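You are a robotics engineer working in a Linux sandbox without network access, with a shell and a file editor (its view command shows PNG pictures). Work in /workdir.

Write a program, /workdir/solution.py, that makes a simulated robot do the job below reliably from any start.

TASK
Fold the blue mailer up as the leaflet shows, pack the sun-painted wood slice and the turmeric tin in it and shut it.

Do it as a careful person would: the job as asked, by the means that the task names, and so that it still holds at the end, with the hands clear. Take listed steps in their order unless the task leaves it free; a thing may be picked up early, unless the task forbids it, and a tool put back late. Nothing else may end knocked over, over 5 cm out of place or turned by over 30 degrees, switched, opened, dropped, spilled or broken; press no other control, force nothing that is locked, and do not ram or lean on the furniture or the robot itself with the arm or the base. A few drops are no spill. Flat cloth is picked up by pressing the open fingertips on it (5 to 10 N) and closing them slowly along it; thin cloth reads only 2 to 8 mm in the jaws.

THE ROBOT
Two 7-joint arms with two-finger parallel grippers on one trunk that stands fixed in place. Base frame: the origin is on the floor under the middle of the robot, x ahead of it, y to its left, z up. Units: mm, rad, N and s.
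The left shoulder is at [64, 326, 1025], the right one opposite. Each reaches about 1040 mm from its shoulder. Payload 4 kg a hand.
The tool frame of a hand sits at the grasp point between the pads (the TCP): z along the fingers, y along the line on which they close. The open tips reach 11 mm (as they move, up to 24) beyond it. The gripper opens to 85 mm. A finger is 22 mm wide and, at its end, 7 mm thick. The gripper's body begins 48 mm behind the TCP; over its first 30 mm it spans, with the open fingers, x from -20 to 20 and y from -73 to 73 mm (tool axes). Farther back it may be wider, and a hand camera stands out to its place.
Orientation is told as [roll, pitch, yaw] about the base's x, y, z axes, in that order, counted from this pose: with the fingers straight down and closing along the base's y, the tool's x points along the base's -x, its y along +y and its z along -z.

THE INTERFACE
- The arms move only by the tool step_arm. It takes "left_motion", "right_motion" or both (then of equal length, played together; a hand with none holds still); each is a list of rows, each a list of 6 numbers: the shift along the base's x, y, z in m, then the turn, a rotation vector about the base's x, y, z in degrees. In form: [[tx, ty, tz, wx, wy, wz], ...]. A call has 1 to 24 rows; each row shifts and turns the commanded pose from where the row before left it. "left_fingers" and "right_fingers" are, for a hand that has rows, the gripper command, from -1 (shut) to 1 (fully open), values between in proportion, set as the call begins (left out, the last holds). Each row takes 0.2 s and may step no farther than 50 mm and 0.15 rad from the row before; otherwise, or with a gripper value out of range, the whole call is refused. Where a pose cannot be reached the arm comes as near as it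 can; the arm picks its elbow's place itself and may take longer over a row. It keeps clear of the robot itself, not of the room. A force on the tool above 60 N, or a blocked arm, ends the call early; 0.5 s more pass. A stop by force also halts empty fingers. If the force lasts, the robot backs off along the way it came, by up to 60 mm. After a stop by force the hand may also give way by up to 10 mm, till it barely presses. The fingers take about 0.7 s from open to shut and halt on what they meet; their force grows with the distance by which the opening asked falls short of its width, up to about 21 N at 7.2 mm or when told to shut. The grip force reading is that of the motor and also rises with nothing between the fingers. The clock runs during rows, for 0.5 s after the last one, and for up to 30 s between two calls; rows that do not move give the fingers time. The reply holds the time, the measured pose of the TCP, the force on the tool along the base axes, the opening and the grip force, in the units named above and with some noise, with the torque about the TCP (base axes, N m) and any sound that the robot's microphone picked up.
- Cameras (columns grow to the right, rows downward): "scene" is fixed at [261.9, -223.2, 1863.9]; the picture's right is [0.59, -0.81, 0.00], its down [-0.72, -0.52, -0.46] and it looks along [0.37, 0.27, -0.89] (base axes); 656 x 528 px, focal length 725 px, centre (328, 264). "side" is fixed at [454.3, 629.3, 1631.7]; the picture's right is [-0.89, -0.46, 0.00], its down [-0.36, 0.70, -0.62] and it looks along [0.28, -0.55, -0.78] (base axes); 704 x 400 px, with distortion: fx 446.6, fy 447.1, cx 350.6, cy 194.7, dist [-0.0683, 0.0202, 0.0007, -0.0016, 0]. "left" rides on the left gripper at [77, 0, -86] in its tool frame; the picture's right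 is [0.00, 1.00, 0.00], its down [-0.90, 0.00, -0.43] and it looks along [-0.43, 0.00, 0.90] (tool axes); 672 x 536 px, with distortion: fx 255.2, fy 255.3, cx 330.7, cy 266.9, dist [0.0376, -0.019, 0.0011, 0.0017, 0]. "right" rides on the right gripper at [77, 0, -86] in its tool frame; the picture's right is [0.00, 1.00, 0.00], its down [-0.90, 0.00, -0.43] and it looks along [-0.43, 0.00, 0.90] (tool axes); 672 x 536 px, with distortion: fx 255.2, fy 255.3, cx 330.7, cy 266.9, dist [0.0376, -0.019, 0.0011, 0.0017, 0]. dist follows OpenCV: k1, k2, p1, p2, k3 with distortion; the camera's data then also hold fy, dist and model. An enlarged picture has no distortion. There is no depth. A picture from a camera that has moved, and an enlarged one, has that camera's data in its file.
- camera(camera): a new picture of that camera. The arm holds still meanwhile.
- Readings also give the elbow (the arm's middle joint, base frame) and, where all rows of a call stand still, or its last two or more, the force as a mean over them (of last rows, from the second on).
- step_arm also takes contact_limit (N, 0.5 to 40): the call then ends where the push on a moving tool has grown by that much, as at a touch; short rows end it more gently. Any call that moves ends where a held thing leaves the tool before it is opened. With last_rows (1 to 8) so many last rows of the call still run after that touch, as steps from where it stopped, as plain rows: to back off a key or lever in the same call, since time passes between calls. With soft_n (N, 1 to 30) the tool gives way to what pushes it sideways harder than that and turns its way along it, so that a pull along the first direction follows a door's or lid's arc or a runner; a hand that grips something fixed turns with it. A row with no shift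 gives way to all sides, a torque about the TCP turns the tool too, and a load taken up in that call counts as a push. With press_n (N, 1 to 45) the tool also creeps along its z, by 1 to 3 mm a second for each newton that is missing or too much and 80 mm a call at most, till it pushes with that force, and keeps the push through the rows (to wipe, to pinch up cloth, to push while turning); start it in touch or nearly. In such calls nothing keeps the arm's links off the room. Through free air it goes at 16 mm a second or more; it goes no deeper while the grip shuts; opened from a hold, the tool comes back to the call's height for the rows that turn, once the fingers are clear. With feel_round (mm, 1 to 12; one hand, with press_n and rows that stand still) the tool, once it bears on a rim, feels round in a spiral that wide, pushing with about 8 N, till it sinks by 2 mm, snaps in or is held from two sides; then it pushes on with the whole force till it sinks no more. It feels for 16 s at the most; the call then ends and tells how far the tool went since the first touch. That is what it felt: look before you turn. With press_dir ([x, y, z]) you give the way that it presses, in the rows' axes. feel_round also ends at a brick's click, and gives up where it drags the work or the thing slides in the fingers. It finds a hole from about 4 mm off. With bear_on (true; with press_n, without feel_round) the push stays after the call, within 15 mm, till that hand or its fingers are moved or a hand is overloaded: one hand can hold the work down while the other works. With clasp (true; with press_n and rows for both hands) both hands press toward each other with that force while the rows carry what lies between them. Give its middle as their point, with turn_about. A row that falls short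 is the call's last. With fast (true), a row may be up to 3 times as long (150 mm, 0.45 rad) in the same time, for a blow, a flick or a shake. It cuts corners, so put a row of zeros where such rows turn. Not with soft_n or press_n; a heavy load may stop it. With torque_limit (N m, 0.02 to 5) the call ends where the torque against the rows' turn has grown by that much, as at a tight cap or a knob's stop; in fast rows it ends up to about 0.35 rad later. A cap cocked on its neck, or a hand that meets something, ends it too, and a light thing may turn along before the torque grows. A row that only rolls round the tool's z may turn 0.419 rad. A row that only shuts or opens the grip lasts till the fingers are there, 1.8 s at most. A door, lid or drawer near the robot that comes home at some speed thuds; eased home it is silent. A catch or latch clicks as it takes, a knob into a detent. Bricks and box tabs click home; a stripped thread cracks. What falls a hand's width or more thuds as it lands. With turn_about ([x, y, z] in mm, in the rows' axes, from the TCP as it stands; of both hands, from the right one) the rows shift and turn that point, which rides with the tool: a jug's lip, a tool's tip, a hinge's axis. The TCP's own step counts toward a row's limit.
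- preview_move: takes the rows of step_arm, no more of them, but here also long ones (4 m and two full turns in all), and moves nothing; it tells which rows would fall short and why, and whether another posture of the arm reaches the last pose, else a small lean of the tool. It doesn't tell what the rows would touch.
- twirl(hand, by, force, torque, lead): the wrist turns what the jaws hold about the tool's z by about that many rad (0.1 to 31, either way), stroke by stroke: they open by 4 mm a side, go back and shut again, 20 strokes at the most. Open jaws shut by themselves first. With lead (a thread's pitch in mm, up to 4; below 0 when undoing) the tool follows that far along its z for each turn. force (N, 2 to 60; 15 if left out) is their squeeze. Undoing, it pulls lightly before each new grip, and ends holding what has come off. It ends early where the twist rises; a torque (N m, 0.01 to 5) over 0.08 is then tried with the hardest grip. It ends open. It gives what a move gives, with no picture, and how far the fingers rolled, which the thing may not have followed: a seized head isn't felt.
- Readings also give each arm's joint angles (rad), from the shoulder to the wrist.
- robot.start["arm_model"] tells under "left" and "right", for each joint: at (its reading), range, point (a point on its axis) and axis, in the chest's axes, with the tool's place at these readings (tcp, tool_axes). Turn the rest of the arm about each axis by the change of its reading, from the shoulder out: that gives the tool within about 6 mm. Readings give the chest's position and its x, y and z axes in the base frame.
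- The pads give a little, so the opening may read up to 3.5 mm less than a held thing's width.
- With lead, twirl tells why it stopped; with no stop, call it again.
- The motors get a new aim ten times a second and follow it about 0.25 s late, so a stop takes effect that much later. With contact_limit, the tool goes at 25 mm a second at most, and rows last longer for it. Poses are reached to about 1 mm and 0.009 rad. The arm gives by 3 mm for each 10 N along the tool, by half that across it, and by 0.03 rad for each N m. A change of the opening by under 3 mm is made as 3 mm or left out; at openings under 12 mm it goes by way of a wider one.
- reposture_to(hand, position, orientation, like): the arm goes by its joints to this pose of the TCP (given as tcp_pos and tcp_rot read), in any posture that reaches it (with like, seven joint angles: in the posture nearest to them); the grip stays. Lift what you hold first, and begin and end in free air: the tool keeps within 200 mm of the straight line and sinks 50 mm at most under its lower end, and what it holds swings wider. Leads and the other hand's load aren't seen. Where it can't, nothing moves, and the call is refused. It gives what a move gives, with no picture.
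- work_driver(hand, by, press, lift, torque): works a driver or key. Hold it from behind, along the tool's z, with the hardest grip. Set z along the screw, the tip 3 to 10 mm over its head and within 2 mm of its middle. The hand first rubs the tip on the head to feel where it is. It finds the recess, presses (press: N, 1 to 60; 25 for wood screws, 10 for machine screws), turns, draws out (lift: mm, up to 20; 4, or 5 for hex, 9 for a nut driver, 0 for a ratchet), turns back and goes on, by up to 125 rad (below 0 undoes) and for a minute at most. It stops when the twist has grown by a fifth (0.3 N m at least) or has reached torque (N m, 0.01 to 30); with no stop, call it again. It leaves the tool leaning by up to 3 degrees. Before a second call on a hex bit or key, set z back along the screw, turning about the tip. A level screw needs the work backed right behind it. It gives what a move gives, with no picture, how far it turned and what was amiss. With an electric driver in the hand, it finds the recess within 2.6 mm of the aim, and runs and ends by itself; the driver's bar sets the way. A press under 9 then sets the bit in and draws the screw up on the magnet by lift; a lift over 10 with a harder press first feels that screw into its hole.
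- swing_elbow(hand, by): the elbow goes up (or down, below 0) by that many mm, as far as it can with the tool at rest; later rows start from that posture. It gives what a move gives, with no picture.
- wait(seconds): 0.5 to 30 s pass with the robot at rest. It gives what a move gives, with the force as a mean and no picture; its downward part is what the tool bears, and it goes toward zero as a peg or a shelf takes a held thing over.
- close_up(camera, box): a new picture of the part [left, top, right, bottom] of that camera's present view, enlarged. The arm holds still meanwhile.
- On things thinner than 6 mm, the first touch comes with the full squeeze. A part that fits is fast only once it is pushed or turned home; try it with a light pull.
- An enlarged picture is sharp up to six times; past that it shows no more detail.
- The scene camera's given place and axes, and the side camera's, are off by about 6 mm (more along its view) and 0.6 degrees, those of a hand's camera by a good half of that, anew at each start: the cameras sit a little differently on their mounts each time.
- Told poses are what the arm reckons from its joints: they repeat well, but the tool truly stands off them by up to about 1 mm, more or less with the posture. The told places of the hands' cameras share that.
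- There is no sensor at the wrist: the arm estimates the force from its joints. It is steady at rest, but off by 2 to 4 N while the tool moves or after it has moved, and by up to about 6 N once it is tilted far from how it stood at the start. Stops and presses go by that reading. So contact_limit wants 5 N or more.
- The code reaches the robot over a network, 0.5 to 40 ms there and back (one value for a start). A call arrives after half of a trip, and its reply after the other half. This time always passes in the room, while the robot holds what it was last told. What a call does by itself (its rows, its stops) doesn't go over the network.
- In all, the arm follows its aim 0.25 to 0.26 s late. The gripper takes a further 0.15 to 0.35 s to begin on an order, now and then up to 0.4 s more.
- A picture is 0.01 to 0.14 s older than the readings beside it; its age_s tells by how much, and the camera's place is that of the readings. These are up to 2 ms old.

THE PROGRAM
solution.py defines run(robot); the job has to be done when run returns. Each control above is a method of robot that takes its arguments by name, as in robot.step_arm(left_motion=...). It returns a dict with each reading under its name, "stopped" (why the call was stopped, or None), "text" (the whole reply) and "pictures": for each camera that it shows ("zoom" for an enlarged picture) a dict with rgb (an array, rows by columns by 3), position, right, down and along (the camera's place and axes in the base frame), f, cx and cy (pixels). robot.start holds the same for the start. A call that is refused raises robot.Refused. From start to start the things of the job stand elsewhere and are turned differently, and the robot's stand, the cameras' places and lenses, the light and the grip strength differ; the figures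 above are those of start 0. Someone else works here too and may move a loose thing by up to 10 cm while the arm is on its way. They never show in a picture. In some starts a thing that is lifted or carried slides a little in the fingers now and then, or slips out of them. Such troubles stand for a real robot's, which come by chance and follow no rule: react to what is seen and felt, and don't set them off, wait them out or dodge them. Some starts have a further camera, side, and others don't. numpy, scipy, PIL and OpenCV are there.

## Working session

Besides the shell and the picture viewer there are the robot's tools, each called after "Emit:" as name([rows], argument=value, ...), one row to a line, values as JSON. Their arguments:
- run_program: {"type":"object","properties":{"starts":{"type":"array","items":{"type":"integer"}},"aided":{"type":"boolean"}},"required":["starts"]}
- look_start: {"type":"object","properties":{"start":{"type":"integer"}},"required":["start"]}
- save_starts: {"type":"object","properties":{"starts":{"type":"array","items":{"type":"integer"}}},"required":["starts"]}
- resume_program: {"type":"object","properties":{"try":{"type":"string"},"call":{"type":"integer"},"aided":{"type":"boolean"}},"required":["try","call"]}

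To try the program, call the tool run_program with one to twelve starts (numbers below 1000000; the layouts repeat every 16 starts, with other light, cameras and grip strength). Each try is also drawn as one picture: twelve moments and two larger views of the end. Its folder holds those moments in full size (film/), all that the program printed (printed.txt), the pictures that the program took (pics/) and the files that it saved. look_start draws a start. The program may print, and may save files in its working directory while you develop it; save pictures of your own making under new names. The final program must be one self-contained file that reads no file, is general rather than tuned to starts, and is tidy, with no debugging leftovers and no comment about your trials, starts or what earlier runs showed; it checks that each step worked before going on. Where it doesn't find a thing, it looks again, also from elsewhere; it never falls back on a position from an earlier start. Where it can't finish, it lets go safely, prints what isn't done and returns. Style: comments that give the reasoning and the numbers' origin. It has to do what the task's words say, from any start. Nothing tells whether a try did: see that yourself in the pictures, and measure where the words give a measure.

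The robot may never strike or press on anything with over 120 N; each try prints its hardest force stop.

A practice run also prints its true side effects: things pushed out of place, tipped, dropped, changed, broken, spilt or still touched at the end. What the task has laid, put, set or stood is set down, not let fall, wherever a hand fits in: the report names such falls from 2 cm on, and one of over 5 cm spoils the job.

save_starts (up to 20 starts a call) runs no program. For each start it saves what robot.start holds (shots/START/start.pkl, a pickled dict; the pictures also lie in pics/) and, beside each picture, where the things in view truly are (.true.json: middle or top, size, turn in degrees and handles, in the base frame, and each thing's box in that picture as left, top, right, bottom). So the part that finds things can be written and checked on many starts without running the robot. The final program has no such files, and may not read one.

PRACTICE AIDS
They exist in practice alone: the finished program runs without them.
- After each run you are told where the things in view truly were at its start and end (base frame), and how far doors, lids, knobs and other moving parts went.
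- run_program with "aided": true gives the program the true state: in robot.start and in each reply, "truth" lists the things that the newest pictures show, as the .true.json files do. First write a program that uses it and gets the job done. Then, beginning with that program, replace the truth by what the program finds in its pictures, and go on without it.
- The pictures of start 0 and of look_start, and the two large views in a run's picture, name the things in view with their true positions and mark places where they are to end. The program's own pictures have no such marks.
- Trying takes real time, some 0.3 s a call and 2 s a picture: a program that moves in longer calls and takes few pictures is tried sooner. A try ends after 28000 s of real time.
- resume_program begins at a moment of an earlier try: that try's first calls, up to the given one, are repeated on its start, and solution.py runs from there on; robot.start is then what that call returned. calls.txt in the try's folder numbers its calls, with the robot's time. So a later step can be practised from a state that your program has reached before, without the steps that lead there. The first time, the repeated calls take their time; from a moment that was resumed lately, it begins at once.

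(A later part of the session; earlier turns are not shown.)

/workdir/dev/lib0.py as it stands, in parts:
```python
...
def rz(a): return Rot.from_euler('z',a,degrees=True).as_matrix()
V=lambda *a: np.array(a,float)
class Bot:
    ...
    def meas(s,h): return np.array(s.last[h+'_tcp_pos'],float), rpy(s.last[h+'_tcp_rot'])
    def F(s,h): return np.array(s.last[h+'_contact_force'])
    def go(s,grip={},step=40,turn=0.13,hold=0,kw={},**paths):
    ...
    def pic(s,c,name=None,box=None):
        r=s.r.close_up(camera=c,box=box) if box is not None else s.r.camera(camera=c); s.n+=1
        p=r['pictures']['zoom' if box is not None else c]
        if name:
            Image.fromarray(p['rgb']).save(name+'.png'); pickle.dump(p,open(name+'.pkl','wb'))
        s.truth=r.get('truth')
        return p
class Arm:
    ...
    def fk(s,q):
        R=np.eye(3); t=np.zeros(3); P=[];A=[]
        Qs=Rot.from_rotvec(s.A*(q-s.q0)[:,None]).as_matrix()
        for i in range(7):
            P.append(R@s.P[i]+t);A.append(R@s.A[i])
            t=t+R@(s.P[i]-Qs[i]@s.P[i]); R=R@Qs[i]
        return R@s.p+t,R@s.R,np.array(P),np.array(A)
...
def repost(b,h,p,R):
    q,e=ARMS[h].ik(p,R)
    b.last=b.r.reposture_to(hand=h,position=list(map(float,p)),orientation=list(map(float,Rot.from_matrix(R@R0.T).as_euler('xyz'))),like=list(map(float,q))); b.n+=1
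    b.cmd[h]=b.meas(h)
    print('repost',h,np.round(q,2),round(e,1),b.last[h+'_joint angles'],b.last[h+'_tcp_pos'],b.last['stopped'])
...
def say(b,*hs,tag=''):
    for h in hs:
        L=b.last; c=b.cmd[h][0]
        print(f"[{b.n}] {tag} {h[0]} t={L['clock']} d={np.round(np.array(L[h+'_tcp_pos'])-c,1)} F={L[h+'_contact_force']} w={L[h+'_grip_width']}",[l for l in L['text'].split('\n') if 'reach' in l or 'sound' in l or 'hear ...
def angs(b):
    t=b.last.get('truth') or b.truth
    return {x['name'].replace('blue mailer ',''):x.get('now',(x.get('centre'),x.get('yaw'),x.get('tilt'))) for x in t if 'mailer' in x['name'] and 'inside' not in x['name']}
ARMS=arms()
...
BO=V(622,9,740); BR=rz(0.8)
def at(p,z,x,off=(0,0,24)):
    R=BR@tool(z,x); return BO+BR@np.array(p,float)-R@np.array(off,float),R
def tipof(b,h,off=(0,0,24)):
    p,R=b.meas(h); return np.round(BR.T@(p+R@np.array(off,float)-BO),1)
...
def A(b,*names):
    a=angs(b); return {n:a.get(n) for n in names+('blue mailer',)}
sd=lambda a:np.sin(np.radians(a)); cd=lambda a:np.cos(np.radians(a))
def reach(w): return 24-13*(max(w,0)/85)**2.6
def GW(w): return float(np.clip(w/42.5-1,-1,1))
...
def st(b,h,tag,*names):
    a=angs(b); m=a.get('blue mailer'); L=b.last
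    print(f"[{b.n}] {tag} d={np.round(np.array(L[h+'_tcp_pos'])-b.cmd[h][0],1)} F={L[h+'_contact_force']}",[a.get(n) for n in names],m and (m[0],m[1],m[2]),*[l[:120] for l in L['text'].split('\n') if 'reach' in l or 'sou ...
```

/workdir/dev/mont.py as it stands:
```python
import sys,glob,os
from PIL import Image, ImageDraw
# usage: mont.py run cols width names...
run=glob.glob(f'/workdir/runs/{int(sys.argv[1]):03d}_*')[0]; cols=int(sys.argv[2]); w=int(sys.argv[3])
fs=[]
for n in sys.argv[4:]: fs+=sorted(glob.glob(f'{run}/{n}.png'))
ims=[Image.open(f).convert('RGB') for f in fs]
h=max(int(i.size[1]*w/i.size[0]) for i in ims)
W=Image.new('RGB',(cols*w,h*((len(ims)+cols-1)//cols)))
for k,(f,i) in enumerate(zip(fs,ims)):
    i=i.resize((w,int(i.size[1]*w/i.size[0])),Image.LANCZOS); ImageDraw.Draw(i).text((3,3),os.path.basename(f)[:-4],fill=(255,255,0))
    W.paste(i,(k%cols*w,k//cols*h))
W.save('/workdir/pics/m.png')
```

Emit:
run_program(starts=[0], aided=true)

```text
start 0: the program ran to its end; ended at 48 s after 22 calls; force stops 0; side effects: gift box is still touched; picture: runs/011_start0/film.png
truly, at the start (base frame, mm): blue mailer middle [622.0, 9.0, 741.0], turned -89.0 degrees; sun-painted wood slice middle [696.0, 347.0, 748.0], turned -61.0 degrees; blue mailer inside top [626.0, 9.0, 743.0], turned -89.0 degrees; turmeric tin middle [814.0, -197.0, 748.0], turned -102.0 degrees; blue mailer left inner wall middle [619.0, 186.0, 741.0], turned to -0.0 degrees (shut 90.0, open 0.0); blue mailer left front ear middle [541.0, 110.0, 741.0], turned to -0.0 degrees (shut 90.0, open 0.0); blue mailer left wall top middle [620.0, 154.0, 741.0], turned to -0.0 degrees (shut 90.0, open 0.0); blue mailer left outer wall middle [620.0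, 122.0, 741.0], turned to -0.0 degrees (shut 90.0, open 0.0); blue mailer front wall middle [541.0, 7.0, 741.0], turned to 0.0 degrees (shut 90.0, open 0.0); blue mailer left back ear middle [700.0, 112.0, 741.0], turned to 0.0 degrees (shut 90.0, open 0.0)
truly, at the end (base frame, mm): blue mailer middle [595.0, 10.0, 741.0], turned -89.0 degrees; sun-painted wood slice middle [696.0, 347.0, 748.0], turned -61.0 degrees; blue mailer inside top [599.0, 10.0, 743.0], turned -89.0 degrees; turmeric tin middle [814.0, -197.0, 748.0], turned -102.0 degrees; blue mailer front wall middle [514.0, 9.0, 742.0], turned to 0.1 degrees (shut 90.0, open 0.0); blue mailer back wall middle [676.0, 11.0, 742.0], turned to 0.0 degrees (shut 90.0, open 0.0); blue mailer right outer wall middle [596.0, -103.0, 742.0], turned to 0.2 degrees (shut 90.0, open 0.0); blue mailer right front ear middle [516.0, -93.0, 742.0], turned to 0.0 degrees (shut 90.0, open 0.0); blue mailer left outer wall middle [594.0, 123.0, 741.0], turned to 0.0 degrees (shut 90.0, open 0.0); blue mailer left front ear middle [514.0, 111.0, 742.0], turned to 0.0 degrees (shut 90.0, open 0.0); blue mailer right back ear middle [675.0, -92.0, 742.0], turned to 0.0 degrees (shut 90.0, open 0.0); blue mailer right wall top middle [596.0, -136.0, 742.0], turned to -0.0 degrees (shut 90.0, open 0.0); blue mailer left back ear middle [673.0, 113.0, 742.0], turned to 0.2 degrees (shut 90.0, open 0.0); blue mailer left wall top middle [593.0, 156.0, 742.0], turned to 0.0 degrees (shut 90.0, open 0.0); blue mailer right inner wall middle [597.0, -168.0, 742.0], turned to -0.0 degrees (shut 90.0, open 0.0); blue mailer lid middle [755.0, 12.0, 742.0], turned to -0.0 degrees (shut 90.0, open 0.0)
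truly, parts that move: blue mailer left inner wall turns from 90 (shut) to 0 (open) degrees: -0 at the start, -0 to -0 on the way, -0 at the end; blue mailer left front ear turns from 90 (shut) to 0 (open) degrees: -0 at the start, -0 to -0 on the way, 0 at the end; blue mailer left wall top turns from 90 (shut) to 0 (open) degrees: -0 at the start, -0 to -0 on the way, 0 at the end; blue mailer left outer wall turns from 90 (shut) to 0 (open) degrees: -0 at the start, -0 to -0 on the way, 0 at the end; blue mailer front wall turns from 90 (shut) to 0 (open) degrees: 0 at the start, 0 to 0.1 on the way, 0.1 at the end; blue mailer left back ear turns from 90 (shut) to 0 (open) degrees: 0 at the start, 0 to 0.2 on the way, 0.2 at the end; blue mailer right inner wall turns from 90 (shut) to 0 (open) degrees: -0 at the start, -0 to -0 on the way, -0 at the end; blue mailer right wall top turns from 90 (shut) to 0 (open) degrees: -0 at the start, -0 to -0 on the way, -0 at the end
repost right [ 0.12  0.75 -0.    1.27  0.    1.12 -0.11] 0.0 [0.11, 0.754, -0.019, 1.271, 0.016, 1.117, -0.119] [625.8, -261.2, 883.7] None
air 9.3 [  20.1 -269.3    8.4] [-0.2  0.3 -0.9] 0.0 {'blue mailer': ([622.0, 9.0, 741.0], -89.0, 0)}
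pressed 12.1 [ 2.010e+01 -2.694e+02 -1.000e-01] [-6.5  0.2 15.4] 0.0 {'blue mailer': ([622.0, 9.0, 741.0], -89.0, 0)}
table8 13.8 [  26.  -269.3    0. ] [-9.3  0.4 14.8] 0.0 {'blue mailer': ([622.0, 9.0, 741.0], -89.0, 0)}
table8 15.5 [ 3.430e+01 -2.691e+02 -2.000e-01] [-9.7  0.1 15.1] 0.0 {'blue mailer': ([622.0, 9.0, 741.0], -89.0, 0)}
table-12 17.7 [  33.7 -268.9    0.5] [ 7.3  1.  13.3] 0.0 {'blue mailer': ([622.0, 9.0, 741.0], -89.0, 0)}
table-8 19.4 [  26.3 -269.2    0.3] [ 7.4  1.1 14.8] 0.0 {'blue mailer': ([622.0, 9.0, 741.0], -89.0, 0)}
table-8 21.1 [  18.5 -269.2    0.4] [ 8.6  0.6 14.4] 0.0 {'blue mailer': ([622.0, 9.0, 741.0], -89.0, 0)}
air 25.0 [-0.2 -9.6  9.7] [-0.9  1.7 -0.7] 0.0 {'blue mailer': ([622.0, 9.0, 741.0], -89.0, 0)}
pressed 27.7 [ 1.2 -8.8  2.5] [-5.2 -2.1 14.7] 0.0 {'blue mailer': ([623.0, 9.0, 741.0], -89.0, 0)}
card4 29.0 [ 3.8 -7.5  2.7] [-7.7 -1.8 15.6] 0.0 {'blue mailer': ([624.0, 10.0, 741.0], -89.0, 0)}
card4 30.4 [ 8.3 -6.7  2.6] [-7.5 -0.5 13.6] 0.0 {'blue mailer': ([627.0, 10.0, 741.0], -89.0, 0)}
card8 32.1 [15.6 -6.4  2.7] [-7.9  2.5 15.9] 0.0 {'blue mailer': ([631.0, 11.0, 741.0], -89.0, 0)}
card-4 33.4 [15.6 -6.3  2.7] [-1.4  3.9 13.6] 0.0 {'blue mailer': ([631.0, 11.0, 741.0], -89.0, 0)}
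card-4 34.8 [15.4 -6.5  2.7] [ 2.8  4.4 14.9] 0.0 {'blue mailer': ([631.0, 10.0, 741.0], -89.0, 0)}
card-4 36.1 [12.  -7.6  2.9] [ 5.4  3.7 14.7] 0.0 {'blue mailer': ([629.0, 10.0, 741.0], -89.0, 0)}
card-8 37.8 [ 5.4 -8.5  2.7] [ 4.6  0.7 14.3] 0.0 {'blue mailer': ([625.0, 9.0, 741.0], -89.0, 0)}
card-8 39.5 [-1.8 -8.5  2.7] [ 6.2  0.2 15.6] 0.0 {'blue mailer': ([620.0, 9.0, 741.0], -89.0, 0)}
wait 45.1 [-2.  -8.5  2.7] [ 5.7  0.3 15.7] 0.0 {'blue mailer': ([620.0, 9.0, 741.0], -89.0, 0)}
card-40 48.0 [-42.4  -7.9   2.6] [ 6.2  1.3 14.4] 0.0 {'blue mailer': ([595.0, 10.0, 741.0], -89.0, 0)}
```

```bash
cd /workdir && cat > dev/e1.py <<'E'
def run(robot):
    b=Bot(robot); D=[]
    X=(1,0,0); Y=(0,1,0); o=(0,0,24)
    def rec(h,i):
        L=b.last; p,R=b.meas(h)
        D.append(dict(i=i,h=h,q=L[h+'_joint angles'],p=p,R=R,c=b.cmd[h][0],C=b.cmd[h][1],F=b.F(h),M=np.array(L[h+'_moment']),w=L[h+'_grip_width']))
    i=0
    for h,p,z,x,o in [('right',(20,-270),(0,0,-1),X,(0,0,24)),('right',(-100,-180),(0,sd(30),-cd(30)),Y,(-11,0,24)),('left',(130,170),(sd(25),0,-cd(25)),X,(-11,0,24)),('left',(-100,170),(0,0,-1),(0,-1,0),(0,0,24))]:
        if i%2==0: repost(b,h,*at((*p,120),z,x))
        b.go(**{h:[at((*p,80),z,x,o),at((*p,4),z,x,o)]},grip={h:-1},hold=4); rec(h,i)
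        for d in [(0,0,-2),(0,0,-5),(0,0,-8),(-4,0,-8),(-8,0,-8),(-4,0,-8),(-4,3,-8),(-4,-3,-8),(-4,0,-8),(-4,0,-12),(-2,0,-4),(0,0,4)]:
            b.go(**{h:[at(V(*p,0)+d,z,x,o)]},hold=3,step=3); rec(h,i)
            print(i,d,tipof(b,h,o),b.F(h),b.last[h+'_moment'])
        b.go(**{h:[at((*p,80),z,x,o)]}); i+=1
    pickle.dump(D,open('comp.pkl','wb'))
E
cat dev/lib0.py dev/e1.py > solution.py
```

```text
(no output)
```

Emit:
run_program(starts=[0], aided=true)

```text
start 0: the program ran to its end; ended at 106 s after 58 calls; force stops 0; side effects: none; picture: runs/012_start0/film.png
truly, at the start (base frame, mm): blue mailer middle [622.0, 9.0, 741.0], turned -89.0 degrees; sun-painted wood slice middle [696.0, 347.0, 748.0], turned -61.0 degrees; blue mailer inside top [626.0, 9.0, 743.0], turned -89.0 degrees; turmeric tin middle [814.0, -197.0, 748.0], turned -102.0 degrees; blue mailer left inner wall middle [619.0, 186.0, 741.0], turned to -0.0 degrees (shut 90.0, open 0.0); blue mailer left front ear middle [541.0, 110.0, 741.0], turned to -0.0 degrees (shut 90.0, open 0.0); blue mailer left wall top middle [620.0, 154.0, 741.0], turned to -0.0 degrees (shut 90.0, open 0.0); blue mailer left outer wall middle [620.0, 122.0, 741.0], turned to -0.0 degrees (shut 90.0, open 0.0); blue mailer front wall middle [541.0, 7.0, 741.0], turned to 0.0 degrees (shut 90.0, open 0.0); blue mailer left back ear middle [700.0, 112.0, 741.0], turned to 0.0 degrees (shut 90.0, open 0.0)
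truly, at the end (base frame, mm): blue mailer middle [622.0, 9.0, 741.0], turned -89.0 degrees; sun-painted wood slice middle [696.0, 347.0, 748.0], turned -61.0 degrees; blue mailer inside top [626.0, 9.0, 743.0], turned -89.0 degrees; turmeric tin middle [814.0, -197.0, 748.0], turned -102.0 degrees; blue mailer left front ear middle [541.0, 110.0, 741.0], turned to -0.0 degrees (shut 90.0, open 0.0); blue mailer right front ear middle [544.0, -95.0, 741.0], turned to -0.0 degrees (shut 90.0, open 0.0); blue mailer left inner wall middle [619.0, 186.0, 741.0], turned to -0.0 degrees (shut 90.0, open 0.0); blue mailer right inner wall middle [624.0, -169.0, 741.0], turned to -0.0 degrees (shut 90.0, open 0.0); blue mailer left wall top middle [620.0, 154.0, 741.0], turned to -0.0 degrees (shut 90.0, open 0.0); blue mailer right wall top middle [624.0, -137.0, 741.0], turned to -0.0 degrees (shut 90.0, open 0.0); blue mailer left outer wall middle [620.0, 122.0, 741.0], turned to -0.0 degrees (shut 90.0, open 0.0); blue mailer right outer wall middle [624.0, -104.0, 741.0], turned to -0.0 degrees (shut 90.0, open 0.0); blue mailer front wall middle [541.0, 7.0, 741.0], turned to 0.0 degrees (shut 90.0, open 0.0); blue mailer left back ear middle [700.0, 112.0, 741.0], turned to 0.0 degrees (shut 90.0, open 0.0); blue mailer right back ear middle [703.0, -93.0, 741.0], turned to 0.0 degrees (shut 90.0, open 0.0); blue mailer back wall middle [703.0, 10.0, 741.0], turned to -0.0 degrees (shut 90.0, open 0.0)
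truly, parts that move: blue mailer left inner wall turns from 90 (shut) to 0 (open) degrees: -0 at the start, -0 to -0 on the way, -0 at the end; blue mailer left front ear turns from 90 (shut) to 0 (open) degrees: -0 at the start, -0 to -0 on the way, -0 at the end; blue mailer left wall top turns from 90 (shut) to 0 (open) degrees: -0 at the start, -0 to -0 on the way, -0 at the end; blue mailer left outer wall turns from 90 (shut) to 0 (open) degrees: -0 at the start, -0 to -0 on the way, -0 at the end; blue mailer front wall turns from 90 (shut) to 0 (open) degrees: 0 at the start, 0 to 0 on the way, 0 at the end; blue mailer left back ear turns from 90 (shut) to 0 (open) degrees: 0 at the start, 0 to 0 on the way, 0 at the end; blue mailer right inner wall turns from 90 (shut) to 0 (open) degrees: -0 at the start, -0 to -0 on the way, -0 at the end; blue mailer right wall top turns from 90 (shut) to 0 (open) degrees: -0 at the start, -0 to -0 on the way, -0 at the end
 [ -99.9 -180.5    0. ] [ 1.  -0.6 12.1] [0.24, -0.06, 0.06]
1 (-8, 0, -8) [-100.3 -180.7    0. ] [ 5.4  0.7 10.5] [0.19, -0.25, 0.06]
1 (-4, 0, -8) [-100.4 -180.7    0. ] [ 1.4 -0.1 12. ] [0.14, -0.15, 0.06]
1 (-4, 3, -8) [-100.4 -180.7    0. ] [-0.1 -4.3 12.8] [0.03, -0.1, 0.08]
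1 (-4, -3, -8) [-100.5 -180.7    0. ] [ 1.6  2.8 11.7] [0.26, -0.13, 0.06]
1 (-4, 0, -8) [-100.4 -180.7    0. ] [ 1.4 -0.3 12. ] [0.17, -0.14, 0.07]
1 (-4, 0, -12) [-100.4 -180.7    0. ] [-0.5 -1.4 20.3] [0.17, -0.08, 0.07]
1 (-2, 0, -4) [-100.4 -180.7    0. ] [-0.3 -0.8  4.8] [0.15, -0.08, 0.09]
1 (0, 0, 4) [ -99.3 -180.7    4.9] [-1.2  0.3 -0.8] [0.04, 0.07, -0.14]
repost left [ 0.31  0.79  0.08  1.32  0.11  0.62 -0.35] 0.0 [0.323, 0.789, 0.103, 1.314, 0.08, 0.627, -0.337] [739.3, 180.9, 881.7] None
2 (0, 0, -2) [129.9 169.5  -0.9] [0.5 1.7 3. ] [-0.29, 0.11, -0.1]
2 (0, 0, -5) [129.9 169.5  -0.9] [-1.5  2.2  7. ] [-0.27, 0.17, -0.1]
2 (0, 0, -8) [129.9 169.5  -0.9] [-3.6  2.8 11. ] [-0.24, 0.21, -0.09]
2 (-4, 0, -8) [129.9 169.4  -0.9] [2.9 2.1 8.3] [-0.3, 0.04, -0.13]
2 (-8, 0, -8) [127.4 169.6  -0.9] [5.7 0.9 7.1] [-0.18, 0.36, 0.04]
2 (-4, 0, -8) [127.5 169.5  -0.9] [0.8 1.4 9.3] [-0.19, 0.52, 0.08]
2 (-4, 3, -8) [127.5 169.5  -0.9] [ 0.4 -0.9  9.3] [-0.25, 0.55, 0.08]
2 (-4, -3, -8) [127.6 169.5  -0.9] [-1.6  4.1 10.9] [-0.14, 0.6, 0.05]
2 (-4, 0, -8) [127.6 169.5  -0.9] [0.7 1.5 9.5] [-0.2, 0.54, 0.08]
2 (-4, 0, -12) [127.6 169.5  -1. ] [-2.   2.2 14.8] [-0.18, 0.62, 0.07]
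2 (-2, 0, -4) [127.6 169.5  -0.9] [-1.2  1.1  5.6] [-0.26, 0.45, 0.03]
2 (0, 0, 4) [130.7 169.7   4.4] [0.6 0.4 0. ] [-0.13, 0.18, -0.13]
3 (0, 0, -2) [-100.1  170.3   -0.5] [0.9 1.  5.2] [-0.18, 0.22, 0.0]
3 (0, 0, -5) [-100.1  170.3   -0.6] [-0.8  1.5 11.3] [-0.12, 0.26, 0.01]
3 (0, 0, -8) [-100.1  170.4   -0.6] [-2.5  2.3 17.2] [-0.12, 0.32, 0.0]
3 (-4, 0, -8) [-100.1  170.3   -0.6] [ 3.2  2.  15.6] [-0.09, 0.27, -0.06]
3 (-8, 0, -8) [-101.   170.    -0.7] [ 7.8  1.7 13.6] [-0.08, 0.16, -0.09]
3 (-4, 0, -8) [-101.   169.9   -0.7] [ 2.6  1.1 15.5] [-0.07, 0.28, -0.09]
3 (-4, 3, -8) [-101.1  170.    -0.7] [ 3.1 -1.7 15. ] [-0.1, 0.27, -0.05]
3 (-4, -3, -8) [-101.   170.    -0.7] [ 2.8  4.9 16. ] [-0.07, 0.26, -0.1]
3 (-4, 0, -8) [-101.   170.    -0.7] [ 2.4  1.3 15.8] [-0.07, 0.29, -0.06]
3 (-4, 0, -12) [-101.   170.    -0.7] [ 0.2  2.2 23.5] [-0.05, 0.36, -0.06]
3 (-2, 0, -4) [-101.   169.9   -0.7] [2.5 0.6 8.5] [-0.14, 0.28, -0.08]
3 (0, 0, 4) [-99.8 170.5   4.1] [ 2.   0.5 -1.2] [-0.18, 0.37, 0.04]
```

```bash
cd /workdir && cat > dev/fitc.py <<'E'
import sys; sys.path.insert(0,'/workdir/dev')
from lib0 import *
from scipy.optimize import least_squares
np.set_printoptions(precision=3,suppress=True,linewidth=150)
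D=pickle.load(open('/workdir/runs/012_start0/comp.pkl','rb'))
for d in D:
    c,C,P,Ax=ARMS[d['h']].fk(np.array(d['q'])); tip=c+C[:,2]*24
    d['J']=np.cross(Ax,c-P).T; d['Jt']=np.cross(Ax,tip-P).T; d['Jw']=Ax.T
def res(x,show=False):
    r=[]
    for d in D:
        k=np.abs(x[:7])*1e-6
        F=d['F']-x[7+6*d['i']:10+6*d['i']]
        dq=k*(d['Jt'].T@F)
        r+=list(d['J']@dq-(d['p']-d['c'])+x[10+6*d['i']:13+6*d['i']])
        r+=list(100*(d['Jw']@dq-Rot.from_matrix(d['R']@d['C'].T).as_rotvec()))
    return np.r_[r,x[7:]*.3]
s=least_squares(res,np.r_[np.ones(7),np.zeros(24)])
print(1e3/np.abs(s.x[:7]),s.x[7:],np.sqrt(np.mean(s.fun**2)))
for i in range(4):
    d=[d for d in D if d['i']==i][3]; print(d['Jt']@np.diag(np.abs(s.x[:7])*1e-6)@d['Jt'].T, Rot.from_matrix(d['R']@d['C'].T).as_rotvec(), d['F'])
E
python3 dev/fitc.py
```

```text
[6.459e+02 5.882e+02 8.232e+02 5.948e+10 3.828e+02 2.026e+02 1.000e+03] [-0.008  0.085 -0.362  0.094 -1.373  1.433  0.327  0.465  0.022  1.149 -1.153  3.359  1.03   1.496  0.773 -1.539  0.314 -0.327  1.725  0.248  1.265
 -0.123 -0.107  1.327] 0.5865201413911895
[[ 0.694 -0.054  0.284]
 [-0.054  1.11   0.041]
 [ 0.284  0.041  0.592]] [ 0.005 -0.002 -0.   ] [-5.2  0.1 12.1]
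[[ 0.687 -0.1    0.181]
 [-0.1    0.688  0.139]
 [ 0.181  0.139  0.337]] [-0.004  0.003  0.003] [-4.2 -1.9 14. ]
[[ 0.591  0.099  0.525]
 [ 0.099  1.323 -0.134]
 [ 0.525 -0.134  0.954]] [-0.004 -0.007 -0.002] [-3.6  2.8 11. ]
[[ 0.559 -0.034  0.211]
 [-0.034  0.96  -0.077]
 [ 0.211 -0.077  0.383]] [-0.002  0.002  0.001] [-2.5  2.3 17.2]
```

```bash
cd /workdir && cat >> dev/lib0.py <<'E'
def lean(h,pose,F):
    """pose commanded so that the tool pushes with F (box axes)"""
    p,R=pose; r=p-V(60,330 if h=='left' else -330,p[2]); r/=np.linalg.norm(r); z=V(0,0,1)
    C=.87*np.eye(3)-.07*np.outer(r,r)-.31*np.outer(z,z)+.22*(np.outer(r,z)+np.outer(z,r))
    return p+C@(BR@np.array(F,float)),R
E
cat > dev/e1.py <<'E'
def run(robot):
    b=Bot(robot); N=('front wall','left front ear')
    zr=(0,sd(30),-cd(30)); zl=(0,0,-1); X=(1,0,0); Y=(0,1,0); o=(-11,0,reach(68))
    repost(b,'right',*at((0,-45,120),zr,Y))
    b.go(right=[at((0,-45,10),zr,Y,o)],grip={'right':GW(68)},hold=2)
    H=at((0,-45,1.5),zr,Y,o)
    b.go(right=[H,lean('right',H,(-3,0,-30))],hold=2,step=4); say(b,'right'); print(tipof(b,'right',o),A(b))
    off=(11,0,24)
    repost(b,'left',*at((-118,45,120),zl,X,off))
    b.go(left=[at((-118,45,8),zl,X,off)],grip={'left':-1},hold=2)
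    b.go(left=[at((-113,45,-.3),zl,X,off)],hold=2,step=3); print(tipof(b,'left',off))
    L=59
    def P(a,f,low=0): return lean('left',at((-51.5-L*cd(a),45,L*sd(a)-.3-low),zl,X,off),(f*cd(a),0,-f*sd(a)+(1.5 if a else -1)))
    for a,f,low in ((0,5,0),(0,10,0),(3,10,0),(6,10,0),(10,10,0),(15,9,0),(20,6,2),(30,3,5),(45,1,10),(60,1,12),(75,1,12),(90,1,12)):
        b.go(left=[P(a,f,low)],hold=1,step=3); st(b,'left',a,*N); print(tipof(b,'left',off),b.F('right'))
    b.pic('right','r90')
    for u in (-56,-60,-65,-70,-75,-80,-90,-110):
        b.go(left=[at((u,45,46),zl,X,off)],hold=2,step=10); st(b,'left',u,*N)
    b.last=robot.wait(seconds=10); b.pic('left','lrel2'); st(b,'left','rel',*N)
E
cat dev/lib0.py dev/e1.py > solution.py
```

```text
(no output)
```

Emit:
run_program(starts=[0], aided=true)

```text
start 0: the program ran to its end; ended at 65 s after 29 calls; force stops 0; side effects: gift box is still touched; picture: runs/013_start0/film.png
truly, at the start (base frame, mm): blue mailer middle [622.0, 9.0, 741.0], turned -89.0 degrees; sun-painted wood slice middle [696.0, 347.0, 748.0], turned -61.0 degrees; blue mailer inside top [626.0, 9.0, 743.0], turned -89.0 degrees; turmeric tin middle [814.0, -197.0, 748.0], turned -102.0 degrees; blue mailer left inner wall middle [619.0, 186.0, 741.0], turned to -0.0 degrees (shut 90.0, open 0.0); blue mailer left front ear middle [541.0, 110.0, 741.0], turned to -0.0 degrees (shut 90.0, open 0.0); blue mailer left wall top middle [620.0, 154.0, 741.0], turned to -0.0 degrees (shut 90.0, open 0.0); blue mailer left outer wall middle [620.0, 122.0, 741.0], turned to -0.0 degrees (shut 90.0, open 0.0); blue mailer front wall middle [541.0, 7.0, 741.0], turned to 0.0 degrees (shut 90.0, open 0.0); blue mailer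 left back ear middle [700.0, 112.0, 741.0], turned to 0.0 degrees (shut 90.0, open 0.0)
truly, at the end (base frame, mm): blue mailer middle [624.0, 8.0, 741.0], turned -90.0 degrees; sun-painted wood slice middle [696.0, 347.0, 748.0], turned -61.0 degrees; blue mailer inside top [628.0, 8.0, 743.0], turned -90.0 degrees; turmeric tin middle [814.0, -197.0, 748.0], turned -102.0 degrees; blue mailer right outer wall middle [624.0, -105.0, 741.0], turned to 0.0 degrees (shut 90.0, open 0.0); blue mailer front wall middle [543.0, 8.0, 742.0], turned to 0.0 degrees (shut 90.0, open 0.0); blue mailer back wall middle [705.0, 8.0, 741.0], turned to 0.0 degrees (shut 90.0, open 0.0); blue mailer right front ear middle [544.0, -95.0, 742.0], turned to 0.0 degrees (shut 90.0, open 0.0); blue mailer left front ear middle [544.0, 110.0, 742.0], turned to 0.0 degrees (shut 90.0, open 0.0); blue mailer right back ear middle [703.0, -94.0, 741.0], turned to 0.0 degrees (shut 90.0, open 0.0); blue mailer right wall top middle [624.0, -138.0, 742.0], turned to -0.0 degrees (shut 90.0, open 0.0); blue mailer right inner wall middle [624.0, -170.0, 742.0], turned to -0.0 degrees (shut 90.0, open 0.0); blue mailer left outer wall middle [624.0, 121.0, 742.0], turned to 0.2 degrees (shut 90.0, open 0.0); blue mailer left back ear middle [703.0, 110.0, 742.0], turned to 0.0 degrees (shut 90.0, open 0.0); blue mailer lid middle [784.0, 8.0, 742.0], turned to -0.0 degrees (shut 90.0, open 0.0); blue mailer right lid wing middle [784.0, -86.0, 741.0], turned to 0.0 degrees (shut 90.0, open 0.0)
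truly, parts that move: blue mailer left inner wall turns from 90 (shut) to 0 (open) degrees: -0 at the start, -0 to -0 on the way, -0 at the end; blue mailer left front ear turns from 90 (shut) to 0 (open) degrees: -0 at the start, -0 to -0 on the way, 0 at the end; blue mailer left wall top turns from 90 (shut) to 0 (open) degrees: -0 at the start, -0 to -0 on the way, -0 at the end; blue mailer left outer wall turns from 90 (shut) to 0 (open) degrees: -0 at the start, -0 to 0.2 on the way, 0.2 at the end; blue mailer front wall turns from 90 (shut) to 0 (open) degrees: 0 at the start, 0 to 8.4 on the way, 0 at the end; blue mailer left back ear turns from 90 (shut) to 0 (open) degrees: 0 at the start, 0 to 0 on the way, 0 at the end; blue mailer right outer wall turns from 90 (shut) to 0 (open) degrees: -0 at the start, -0 to -0 on the way, 0 at the end; blue mailer right wall top turns from 90 (shut) to 0 (open) degrees: -0 at the start, -0 to -0 on the way, -0 at the end
, 0)}
repost left [ 0.58  0.63  0.01  1.51 -0.01  1.   -0.57] 0.0 [0.578, 0.635, 0.017, 1.504, -0.012, 1.004, -0.574] [491.6, 52.6, 884.2] None
[-112.3   44.9   -0.6]
[7] 0 d=[-3.  -1.2  0.2] F=[-5.9, 1.5, 2.1] [0.0, 0.0] ([622.0, 8.0, 741.0], -89.0, 0)
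[-109.7   44.1    0.3] [ 0.1  3.1 21.6]
[8] 0 d=[-5.8 -1.2 -0.9] F=[-9.6, 1.7, 3.4] [0.0, 0.0] ([623.0, 8.0, 741.0], -90.0, 0)
[-108.6   44.3   -0. ] [ 0.7  2.6 21.8]
[9] 3 d=[-5.1 -0.4 -2.1] F=[-7.8, 2.1, -0.3] [2.6, 0.0] ([624.0, 8.0, 741.0], -90.0, 0)
[-107.5   44.9    3. ] [ 0.6  3.1 21.6]
[10] 6 d=[-4.8 -0.3 -2.4] F=[-6.1, 0.8, -1.8] [4.9, 0.0] ([624.0, 8.0, 741.0], -90.0, 0)
[-107.    45.     5.5] [ 0.7  2.8 21.7]
[11] 10 d=[-4.4 -0.4 -2.6] F=[-5.9, 0.9, -2.0] [8.4, 0.0] ([624.0, 8.0, 741.0], -90.0, 0)
[-106.2   45.     8.9] [ 0.7  2.9 21.4]
[12] 15 d=[ 0.2 -0.7 -0.2] F=[0.4, 1.8, 0.5] [0.0, 0.0] ([624.0, 8.0, 741.0], -90.0, 0)
[-101.2   44.6   15.9] [ 0.6  3.1 21.8]
[13] 20 d=[ 1.  -0.6 -0.1] F=[0.9, 1.4, -0.6] [0.0, 0.0] ([624.0, 8.0, 741.0], -90.0, 0)
[-101.3   44.6   18.5] [ 0.6  2.9 21.7]
[14] 30 d=[ 0.2  0.1 -0.5] F=[0.1, 1.5, -1.1] [0.0, 0.0] ([624.0, 8.0, 741.0], -90.0, 0)
[-100.2   45.1   24.2] [ 0.5  2.8 21.7]
[15] 45 d=[ 0.3 -0.2 -0.5] F=[-0.2, 0.5, -1.2] [0.0, 0.0] ([624.0, 8.0, 741.0], -90.0, 0)
[-92.1  44.7  31.5] [ 0.5  2.7 21.7]
[16] 60 d=[ 0.5 -0.2 -0.4] F=[-0.1, 2.3, 0.7] [0.0, 0.0] ([624.0, 8.0, 741.0], -90.0, 0)
[-79.9  44.7  38.8] [-1.   2.1 23.1]
[17] 75 d=[ 0.8 -0.9 -0.3] F=[0.1, 0.8, -0.1] [0.0, 0.0] ([624.0, 8.0, 741.0], -90.0, 0)
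[-65.6  44.   44.7] [-1.  2. 23.]
[18] 90 d=[ 0.  -0.8 -0.5] F=[0.8, 0.5, 0.7] [0.0, 0.0] ([624.0, 8.0, 741.0], -90.0, 0)
[-51.3  44.1  46.5] [-0.9  2.2 23. ]
[20] -56 d=[ 0.  -0.7 -0.2] F=[2.7, 0.4, -0.1] [0.0, 0.0] ([624.0, 8.0, 741.0], -90.0, 0)
[21] -60 d=[ 0. -1.  0.] F=[2.3, 1.6, 0.6] [0.0, 0.0] ([624.0, 8.0, 741.0], -90.0, 0)
[22] -65 d=[-0.2 -0.5 -0.4] F=[2.8, 0.8, -0.4] [0.0, 0.0] ([624.0, 8.0, 741.0], -90.0, 0)
[23] -70 d=[ 0.3 -1.4  0. ] F=[3.3, 0.0, -0.4] [0.0, 0.0] ([624.0, 8.0, 741.0], -90.0, 0)
[24] -75 d=[ 0.1 -1.1 -0.4] F=[3.1, 0.9, 0.1] [0.0, 0.0] ([624.0, 8.0, 741.0], -90.0, 0)
[25] -80 d=[ 0.3 -0.7 -0.3] F=[1.5, 1.9, 0.7] [0.0, 0.0] ([624.0, 8.0, 741.0], -90.0, 0)
[26] -90 d=[ 0.1 -0.9 -0.1] F=[2.0, -0.1, 1.0] [0.0, 0.0] ([624.0, 8.0, 741.0], -90.0, 0)
[27] -110 d=[ 0.5 -0.9 -0.6] F=[0.8, 1.4, -0.7] [0.0, 0.0] ([624.0, 8.0, 741.0], -90.0, 0)
[28] rel d=[ 0.1 -0.8 -0.4] F=[0.5, 1.6, -0.3] [0.0, 0.0] ([624.0, 8.0, 741.0], -90.0, 0)
```

```bash
cd /workdir && head -14 $(ls -d runs/* | tail -1)/printed.txt | cut -c1-250
```

```text
repost right [ 0.06  0.85 -0.32  1.28 -0.33  0.93  1.52] 0.0 [0.045, 0.855, -0.342, 1.278, -0.312, 0.925, 1.501] [622.7, -48.3, 880.9] None
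[3]  r t=16.1 d=[ 6.2  4.2 17.3] F=[0.6, 3.0, 21.7] w=71.6 []
[ -1.7 -43.5   1.4] {'blue mailer': ([622.0, 9.0, 741.0], -89.0, 0)}
repost left [ 0.58  0.63  0.01  1.51 -0.01  1.   -0.57] 0.0 [0.578, 0.635, 0.017, 1.504, -0.012, 1.004, -0.574] [491.6, 52.6, 884.2] None
[-112.3   44.9   -0.6]
[7] 0 d=[-3.  -1.2  0.2] F=[-5.9, 1.5, 2.1] [0.0, 0.0] ([622.0, 8.0, 741.0], -89.0, 0)
[-109.7   44.1    0.3] [ 0.1  3.1 21.6]
[8] 0 d=[-5.8 -1.2 -0.9] F=[-9.6, 1.7, 3.4] [0.0, 0.0] ([623.0, 8.0, 741.0], -90.0, 0)
[-108.6   44.3   -0. ] [ 0.7  2.6 21.8]
[9] 3 d=[-5.1 -0.4 -2.1] F=[-7.8, 2.1, -0.3] [2.6, 0.0] ([624.0, 8.0, 741.0], -90.0, 0)
[-107.5   44.9    3. ] [ 0.6  3.1 21.6]
[10] 6 d=[-4.8 -0.3 -2.4] F=[-6.1, 0.8, -1.8] [4.9, 0.0] ([624.0, 8.0, 741.0], -90.0, 0)
[-107.    45.     5.5] [ 0.7  2.8 21.7]
[11] 10 d=[-4.4 -0.4 -2.6] F=[-5.9, 0.9, -2.0] [8.4, 0.0] ([624.0, 8.0, 741.0], -90.0, 0)
```

```bash
cd /workdir && cat > dev/e1.py <<'E'
def run(robot):
    global BO,BR
    b=Bot(robot); N=('front wall','left front ear')
    X=(1,0,0); Y=(0,1,0); dn=(0,0,-1); o=(-11,0,24)
    repost(b,'right',*at((56,-170,120),dn,X,o)); repost(b,'left',*at((56,170,120),dn,X,o))
    def two(u,z,F=(0,0,0)): return dict(left=[lean('left',at((u,170,z),dn,X,o),F)],right=[lean('right',at((u,-170,z),dn,X,o),F)])
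    b.go(**two(56,8),grip={'left':-1,'right':-1},hold=2)
    b.go(**two(56,0,(0,0,-3)),step=4)
    b.go(**two(47.5-50,0,(-2,0,-3)),step=6,hold=1); st(b,'left','pulled')
    b.go(**two(5,120)); st(b,'left','up')
    m=angs(b)['blue mailer']; BO=V(*m[0][:2],740); BR=rz(m[1]+90)
    print('CUT',b.n)
    zr=(0,sd(30),-cd(30)); o=(-11,0,reach(68))
    b.go(right=[at((0,-45,120),zr,Y),at((0,-45,10),zr,Y,o)],grip={'right':GW(68)},hold=2)
    H=at((0,-45,1.5),zr,Y,o)
    b.go(right=[H,lean('right',H,(-3,0,-25))],hold=2,step=4); say(b,'right')
    off=(11,0,24); zl=(sd(40),0,-cd(40))
    b.go(left=[at((-125,50,80),zl,X,off),at((-125,50,-12),zl,X,off),at((-103,50,-10),zl,X,off)],hold=1); st(b,'left','under',*N)
    def P(a):
        be=max(0,40-a*.45); z=(sd(be),0,-cd(be))
        return at((-51.5-59*cd(a),50,59*sd(a)),z,X,(11,0,12))
    def out(a):
        p,R=P(a); return p+BR@V(-45*sd(a)-10,0,-25*cd(a)*(a<80)),R
    for a in (5,10,15,20,30,45,60):
        b.go(left=[P(a)],hold=2,step=4); st(b,'left',a,*N)
    b.pic('right','r60')
    b.go(left=[out(60)],hold=2,step=8); st(b,'left','out',*N)
    b.last=robot.wait(seconds=5); st(b,'left','wait',*N)
    for a in (45,60,75,90):
        b.go(left=[P(a)],hold=2,step=4); st(b,'left',a,*N)
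    b.go(left=[out(90)],hold=2,step=8); st(b,'left','out',*N)
    b.last=robot.wait(seconds=5); st(b,'left','wait',*N)
    b.last=robot.wait(seconds=25); st(b,'left','wait',*N)
    b.pic('right','r90')
E
cat dev/lib0.py dev/e1.py > solution.py
```

```text
(no output)
```

Emit:
run_program(starts=[0], aided=true)

```text
start 0: the program ran to its end; ended at 93 s after 27 calls; force stops 0; side effects: gift box is still touched; picture: runs/014_start0/film.png
truly, at the start (base frame, mm): blue mailer middle [622.0, 9.0, 741.0], turned -89.0 degrees; sun-painted wood slice middle [696.0, 347.0, 748.0], turned -61.0 degrees; blue mailer inside top [626.0, 9.0, 743.0], turned -89.0 degrees; turmeric tin middle [814.0, -197.0, 748.0], turned -102.0 degrees; blue mailer left inner wall middle [619.0, 186.0, 741.0], turned to -0.0 degrees (shut 90.0, open 0.0); blue mailer left front ear middle [541.0, 110.0, 741.0], turned to -0.0 degrees (shut 90.0, open 0.0); blue mailer left wall top middle [620.0, 154.0, 741.0], turned to -0.0 degrees (shut 90.0, open 0.0); blue mailer left outer wall middle [620.0, 122.0, 741.0], turned to -0.0 degrees (shut 90.0, open 0.0); blue mailer front wall middle [541.0, 7.0, 741.0], turned to 0.0 degrees (shut 90.0, open 0.0); blue mailer left back ear middle [700.0, 112.0, 741.0], turned to 0.0 degrees (shut 90.0, open 0.0)
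truly, at the end (base frame, mm): blue mailer middle [567.0, 7.0, 741.0], turned -89.0 degrees; sun-painted wood slice middle [696.0, 347.0, 748.0], turned -61.0 degrees; blue mailer inside top [571.0, 7.0, 743.0], turned -89.0 degrees; turmeric tin middle [814.0, -197.0, 748.0], turned -102.0 degrees; blue mailer right outer wall middle [568.0, -106.0, 742.0], turned to 0.0 degrees (shut 90.0, open 0.0); blue mailer front wall middle [489.0, 6.0, 754.0], turned to 24.4 degrees (shut 90.0, open 0.0); blue mailer left front ear middle [488.0, 108.0, 753.0], turned to 0.0 degrees (shut 90.0, open 0.0); blue mailer right front ear middle [491.0, -97.0, 753.0], turned to 0.0 degrees (shut 90.0, open 0.0); blue mailer back wall middle [648.0, 8.0, 741.0], turned to 0.0 degrees (shut 90.0, open 0.0); blue mailer right back ear middle [648.0, -94.0, 742.0], turned to 0.0 degrees (shut 90.0, open 0.0); blue mailer right wall top middle [569.0, -139.0, 742.0], turned to -0.0 degrees (shut 90.0, open 0.0); blue mailer right inner wall middle [569.0, -171.0, 742.0], turned to 0.0 degrees (shut 90.0, open 0.0); blue mailer left outer wall middle [565.0, 120.0, 741.0], turned to 0.0 degrees (shut 90.0, open 0.0); blue mailer left back ear middle [645.0, 110.0, 742.0], turned to 0.0 degrees (shut 90.0, open 0.0); blue mailer left wall top middle [565.0, 153.0, 742.0], turned to -0.0 degrees (shut 90.0, open 0.0); blue mailer lid middle [727.0, 9.0, 742.0], turned to -0.0 degrees (shut 90.0, open 0.0)
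truly, parts that move: blue mailer left inner wall turns from 90 (shut) to 0 (open) degrees: -0 at the start, -0 to -0 on the way, 0 at the end; blue mailer left front ear turns from 90 (shut) to 0 (open) degrees: -0 at the start, -0 to -0 on the way, 0 at the end; blue mailer left wall top turns from 90 (shut) to 0 (open) degrees: -0 at the start, -0 to -0 on the way, -0 at the end; blue mailer left outer wall turns from 90 (shut) to 0 (open) degrees: -0 at the start, -0 to -0 on the way, 0 at the end; blue mailer front wall turns from 90 (shut) to 0 (open) degrees: 0 at the start, 0 to 56.2 on the way, 24.4 at the end; blue mailer left back ear turns from 90 (shut) to 0 (open) degrees: 0 at the start, 0 to 0 on the way, 0 at the end; blue mailer right inner wall turns from 90 (shut) to 0 (open) degrees: -0 at the start, -0 to -0 on the way, 0 at the end; blue mailer right back ear turns from 90 (shut) to 0 (open) degrees: 0 at the start, 0 to 0 on the way, 0 at the end
repost right [ 0.26  0.97  0.    0.82 -0.    1.35 -0.25] 0.0 [0.255, 0.97, -0.016, 0.822, 0.009, 1.349, -0.251] [691.0, -159.8, 883.5] None
repost left [ 0.23  0.94  0.    0.88 -0.    1.32 -0.25] 0.0 [0.243, 0.937, 0.026, 0.894, -0.021, 1.307, -0.232] [686.5, 180.2, 883.8] None
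[5] pulled d=[-0.5 -0.6  1.2] F=[5.2, 1.4, 3.0] [] ([569.0, 7.0, 742.0], -89.0, 0)
[6] up d=[-0.8  0.3  0.3] F=[2.1, 2.5, -1.1] [] ([566.0, 7.0, 742.0], -89.0, 0)
CUT 6
[8]  r t=28.5 d=[ 5.7  2.3 14.6] F=[1.2, 2.4, 17.4] w=71.6 []
[9] under d=[-0.9  0.4  1.2] F=[-0.9, 1.3, -0.5] [0.0, 0.0] ([566.0, 7.0, 741.0], -89.0, 0)
[10] 5 d=[-0.9 -0.4  0.9] F=[-1.9, 0.0, -3.8] [3.2, 0.0] ([566.0, 7.0, 741.0], -89.0, 0)
[11] 10 d=[-1.3  0.3  0.4] F=[-1.2, -0.6, -4.2] [7.5, 0.0] ([566.0, 7.0, 741.0], -89.0, 0)
[12] 15 d=[-1.8  0.5 -0.1] F=[-2.4, 1.2, -3.6] [11.4, 0.0] ([566.0, 7.0, 741.0], -89.0, 0)
[13] 20 d=[-2.1  0.7 -0.2] F=[-3.8, 2.5, -5.2] [15.6, 0.0] ([567.0, 7.0, 741.0], -89.0, 0)
[14] 30 d=[-2.6  0.9 -0.4] F=[-4.3, 0.5, -4.3] [24.7, 0.0] ([567.0, 7.0, 741.0], -89.0, 0)
[15] 45 d=[-3.2  0.9  0.4] F=[-5.9, 1.2, 0.0] [39.8, 0.0] ([567.0, 7.0, 741.0], -89.0, 0)
[16] 60 d=[-2.3  0.4  1. ] F=[-4.5, 1.3, 0.1] [56.2, 0.0] ([567.0, 7.0, 741.0], -89.0, 0)
[18] out d=[-0.9 -0.8  1.1] F=[2.2, 1.7, 1.2] [26.1, 0.0] ([567.0, 7.0, 741.0], -89.0, 0)
[18] wait d=[-0.8 -0.7  1.1] F=[2.0, 1.7, 1.3] [26.1, 0.0] ([567.0, 7.0, 741.0], -89.0, 0)
[19] 45 d=[-0.5 -0.   1. ] F=[-1.0, 0.1, -0.1] [24.5, 0.0] ([567.0, 7.0, 741.0], -89.0, 0)
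[20] 60 d=[-1.  -0.5  0.6] F=[0.6, 2.1, -0.2] [24.5, 0.0] ([567.0, 7.0, 741.0], -89.0, 0)
[21] 75 d=[-0.9 -0.3  1.3] F=[0.5, 0.9, -0.1] [24.5, 0.0] ([567.0, 7.0, 741.0], -89.0, 0)
[22] 90 d=[-0.4  0.1  1.6] F=[1.0, 2.6, -0.6] [24.5, 0.0] ([567.0, 7.0, 741.0], -89.0, 0)
[23] out d=[-1.3  0.1  1.3] F=[3.2, 1.2, 0.7] [24.5, 0.0] ([567.0, 7.0, 741.0], -89.0, 0)
[23] wait d=[-1.4  0.2  1.1] F=[3.1, 1.3, 0.8] [24.5, 0.0] ([567.0, 7.0, 741.0], -89.0, 0)
[23] wait d=[-1.4  0.2  1.1] F=[3.2, 1.2, 0.9] [24.4, 0.0] ([567.0, 7.0, 741.0], -89.0, 0)
```

```bash
cd /workdir && head -10 $(ls -d runs/* | tail -1)/printed.txt | cut -c1-250; python3 dev/mont.py 14 2 672 r60 r90
```

```text
repost right [ 0.26  0.97  0.    0.82 -0.    1.35 -0.25] 0.0 [0.255, 0.97, -0.016, 0.822, 0.009, 1.349, -0.251] [691.0, -159.8, 883.5] None
repost left [ 0.23  0.94  0.    0.88 -0.    1.32 -0.25] 0.0 [0.243, 0.937, 0.026, 0.894, -0.021, 1.307, -0.232] [686.5, 180.2, 883.8] None
[5] pulled d=[-0.5 -0.6  1.2] F=[5.2, 1.4, 3.0] [] ([569.0, 7.0, 742.0], -89.0, 0)
[6] up d=[-0.8  0.3  0.3] F=[2.1, 2.5, -1.1] [] ([566.0, 7.0, 742.0], -89.0, 0)
CUT 6
[8]  r t=28.5 d=[ 5.7  2.3 14.6] F=[1.2, 2.4, 17.4] w=71.6 []
[9] under d=[-0.9  0.4  1.2] F=[-0.9, 1.3, -0.5] [0.0, 0.0] ([566.0, 7.0, 741.0], -89.0, 0)
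[10] 5 d=[-0.9 -0.4  0.9] F=[-1.9, 0.0, -3.8] [3.2, 0.0] ([566.0, 7.0, 741.0], -89.0, 0)
[11] 10 d=[-1.3  0.3  0.4] F=[-1.2, -0.6, -4.2] [7.5, 0.0] ([566.0, 7.0, 741.0], -89.0, 0)
[12] 15 d=[-1.8  0.5 -0.1] F=[-2.4, 1.2, -3.6] [11.4, 0.0] ([566.0, 7.0, 741.0], -89.0, 0)
```

```bash
cd /workdir && pip list 2>/dev/null | head -40 | tr '\n' ';'
```

```text
(no output)
```

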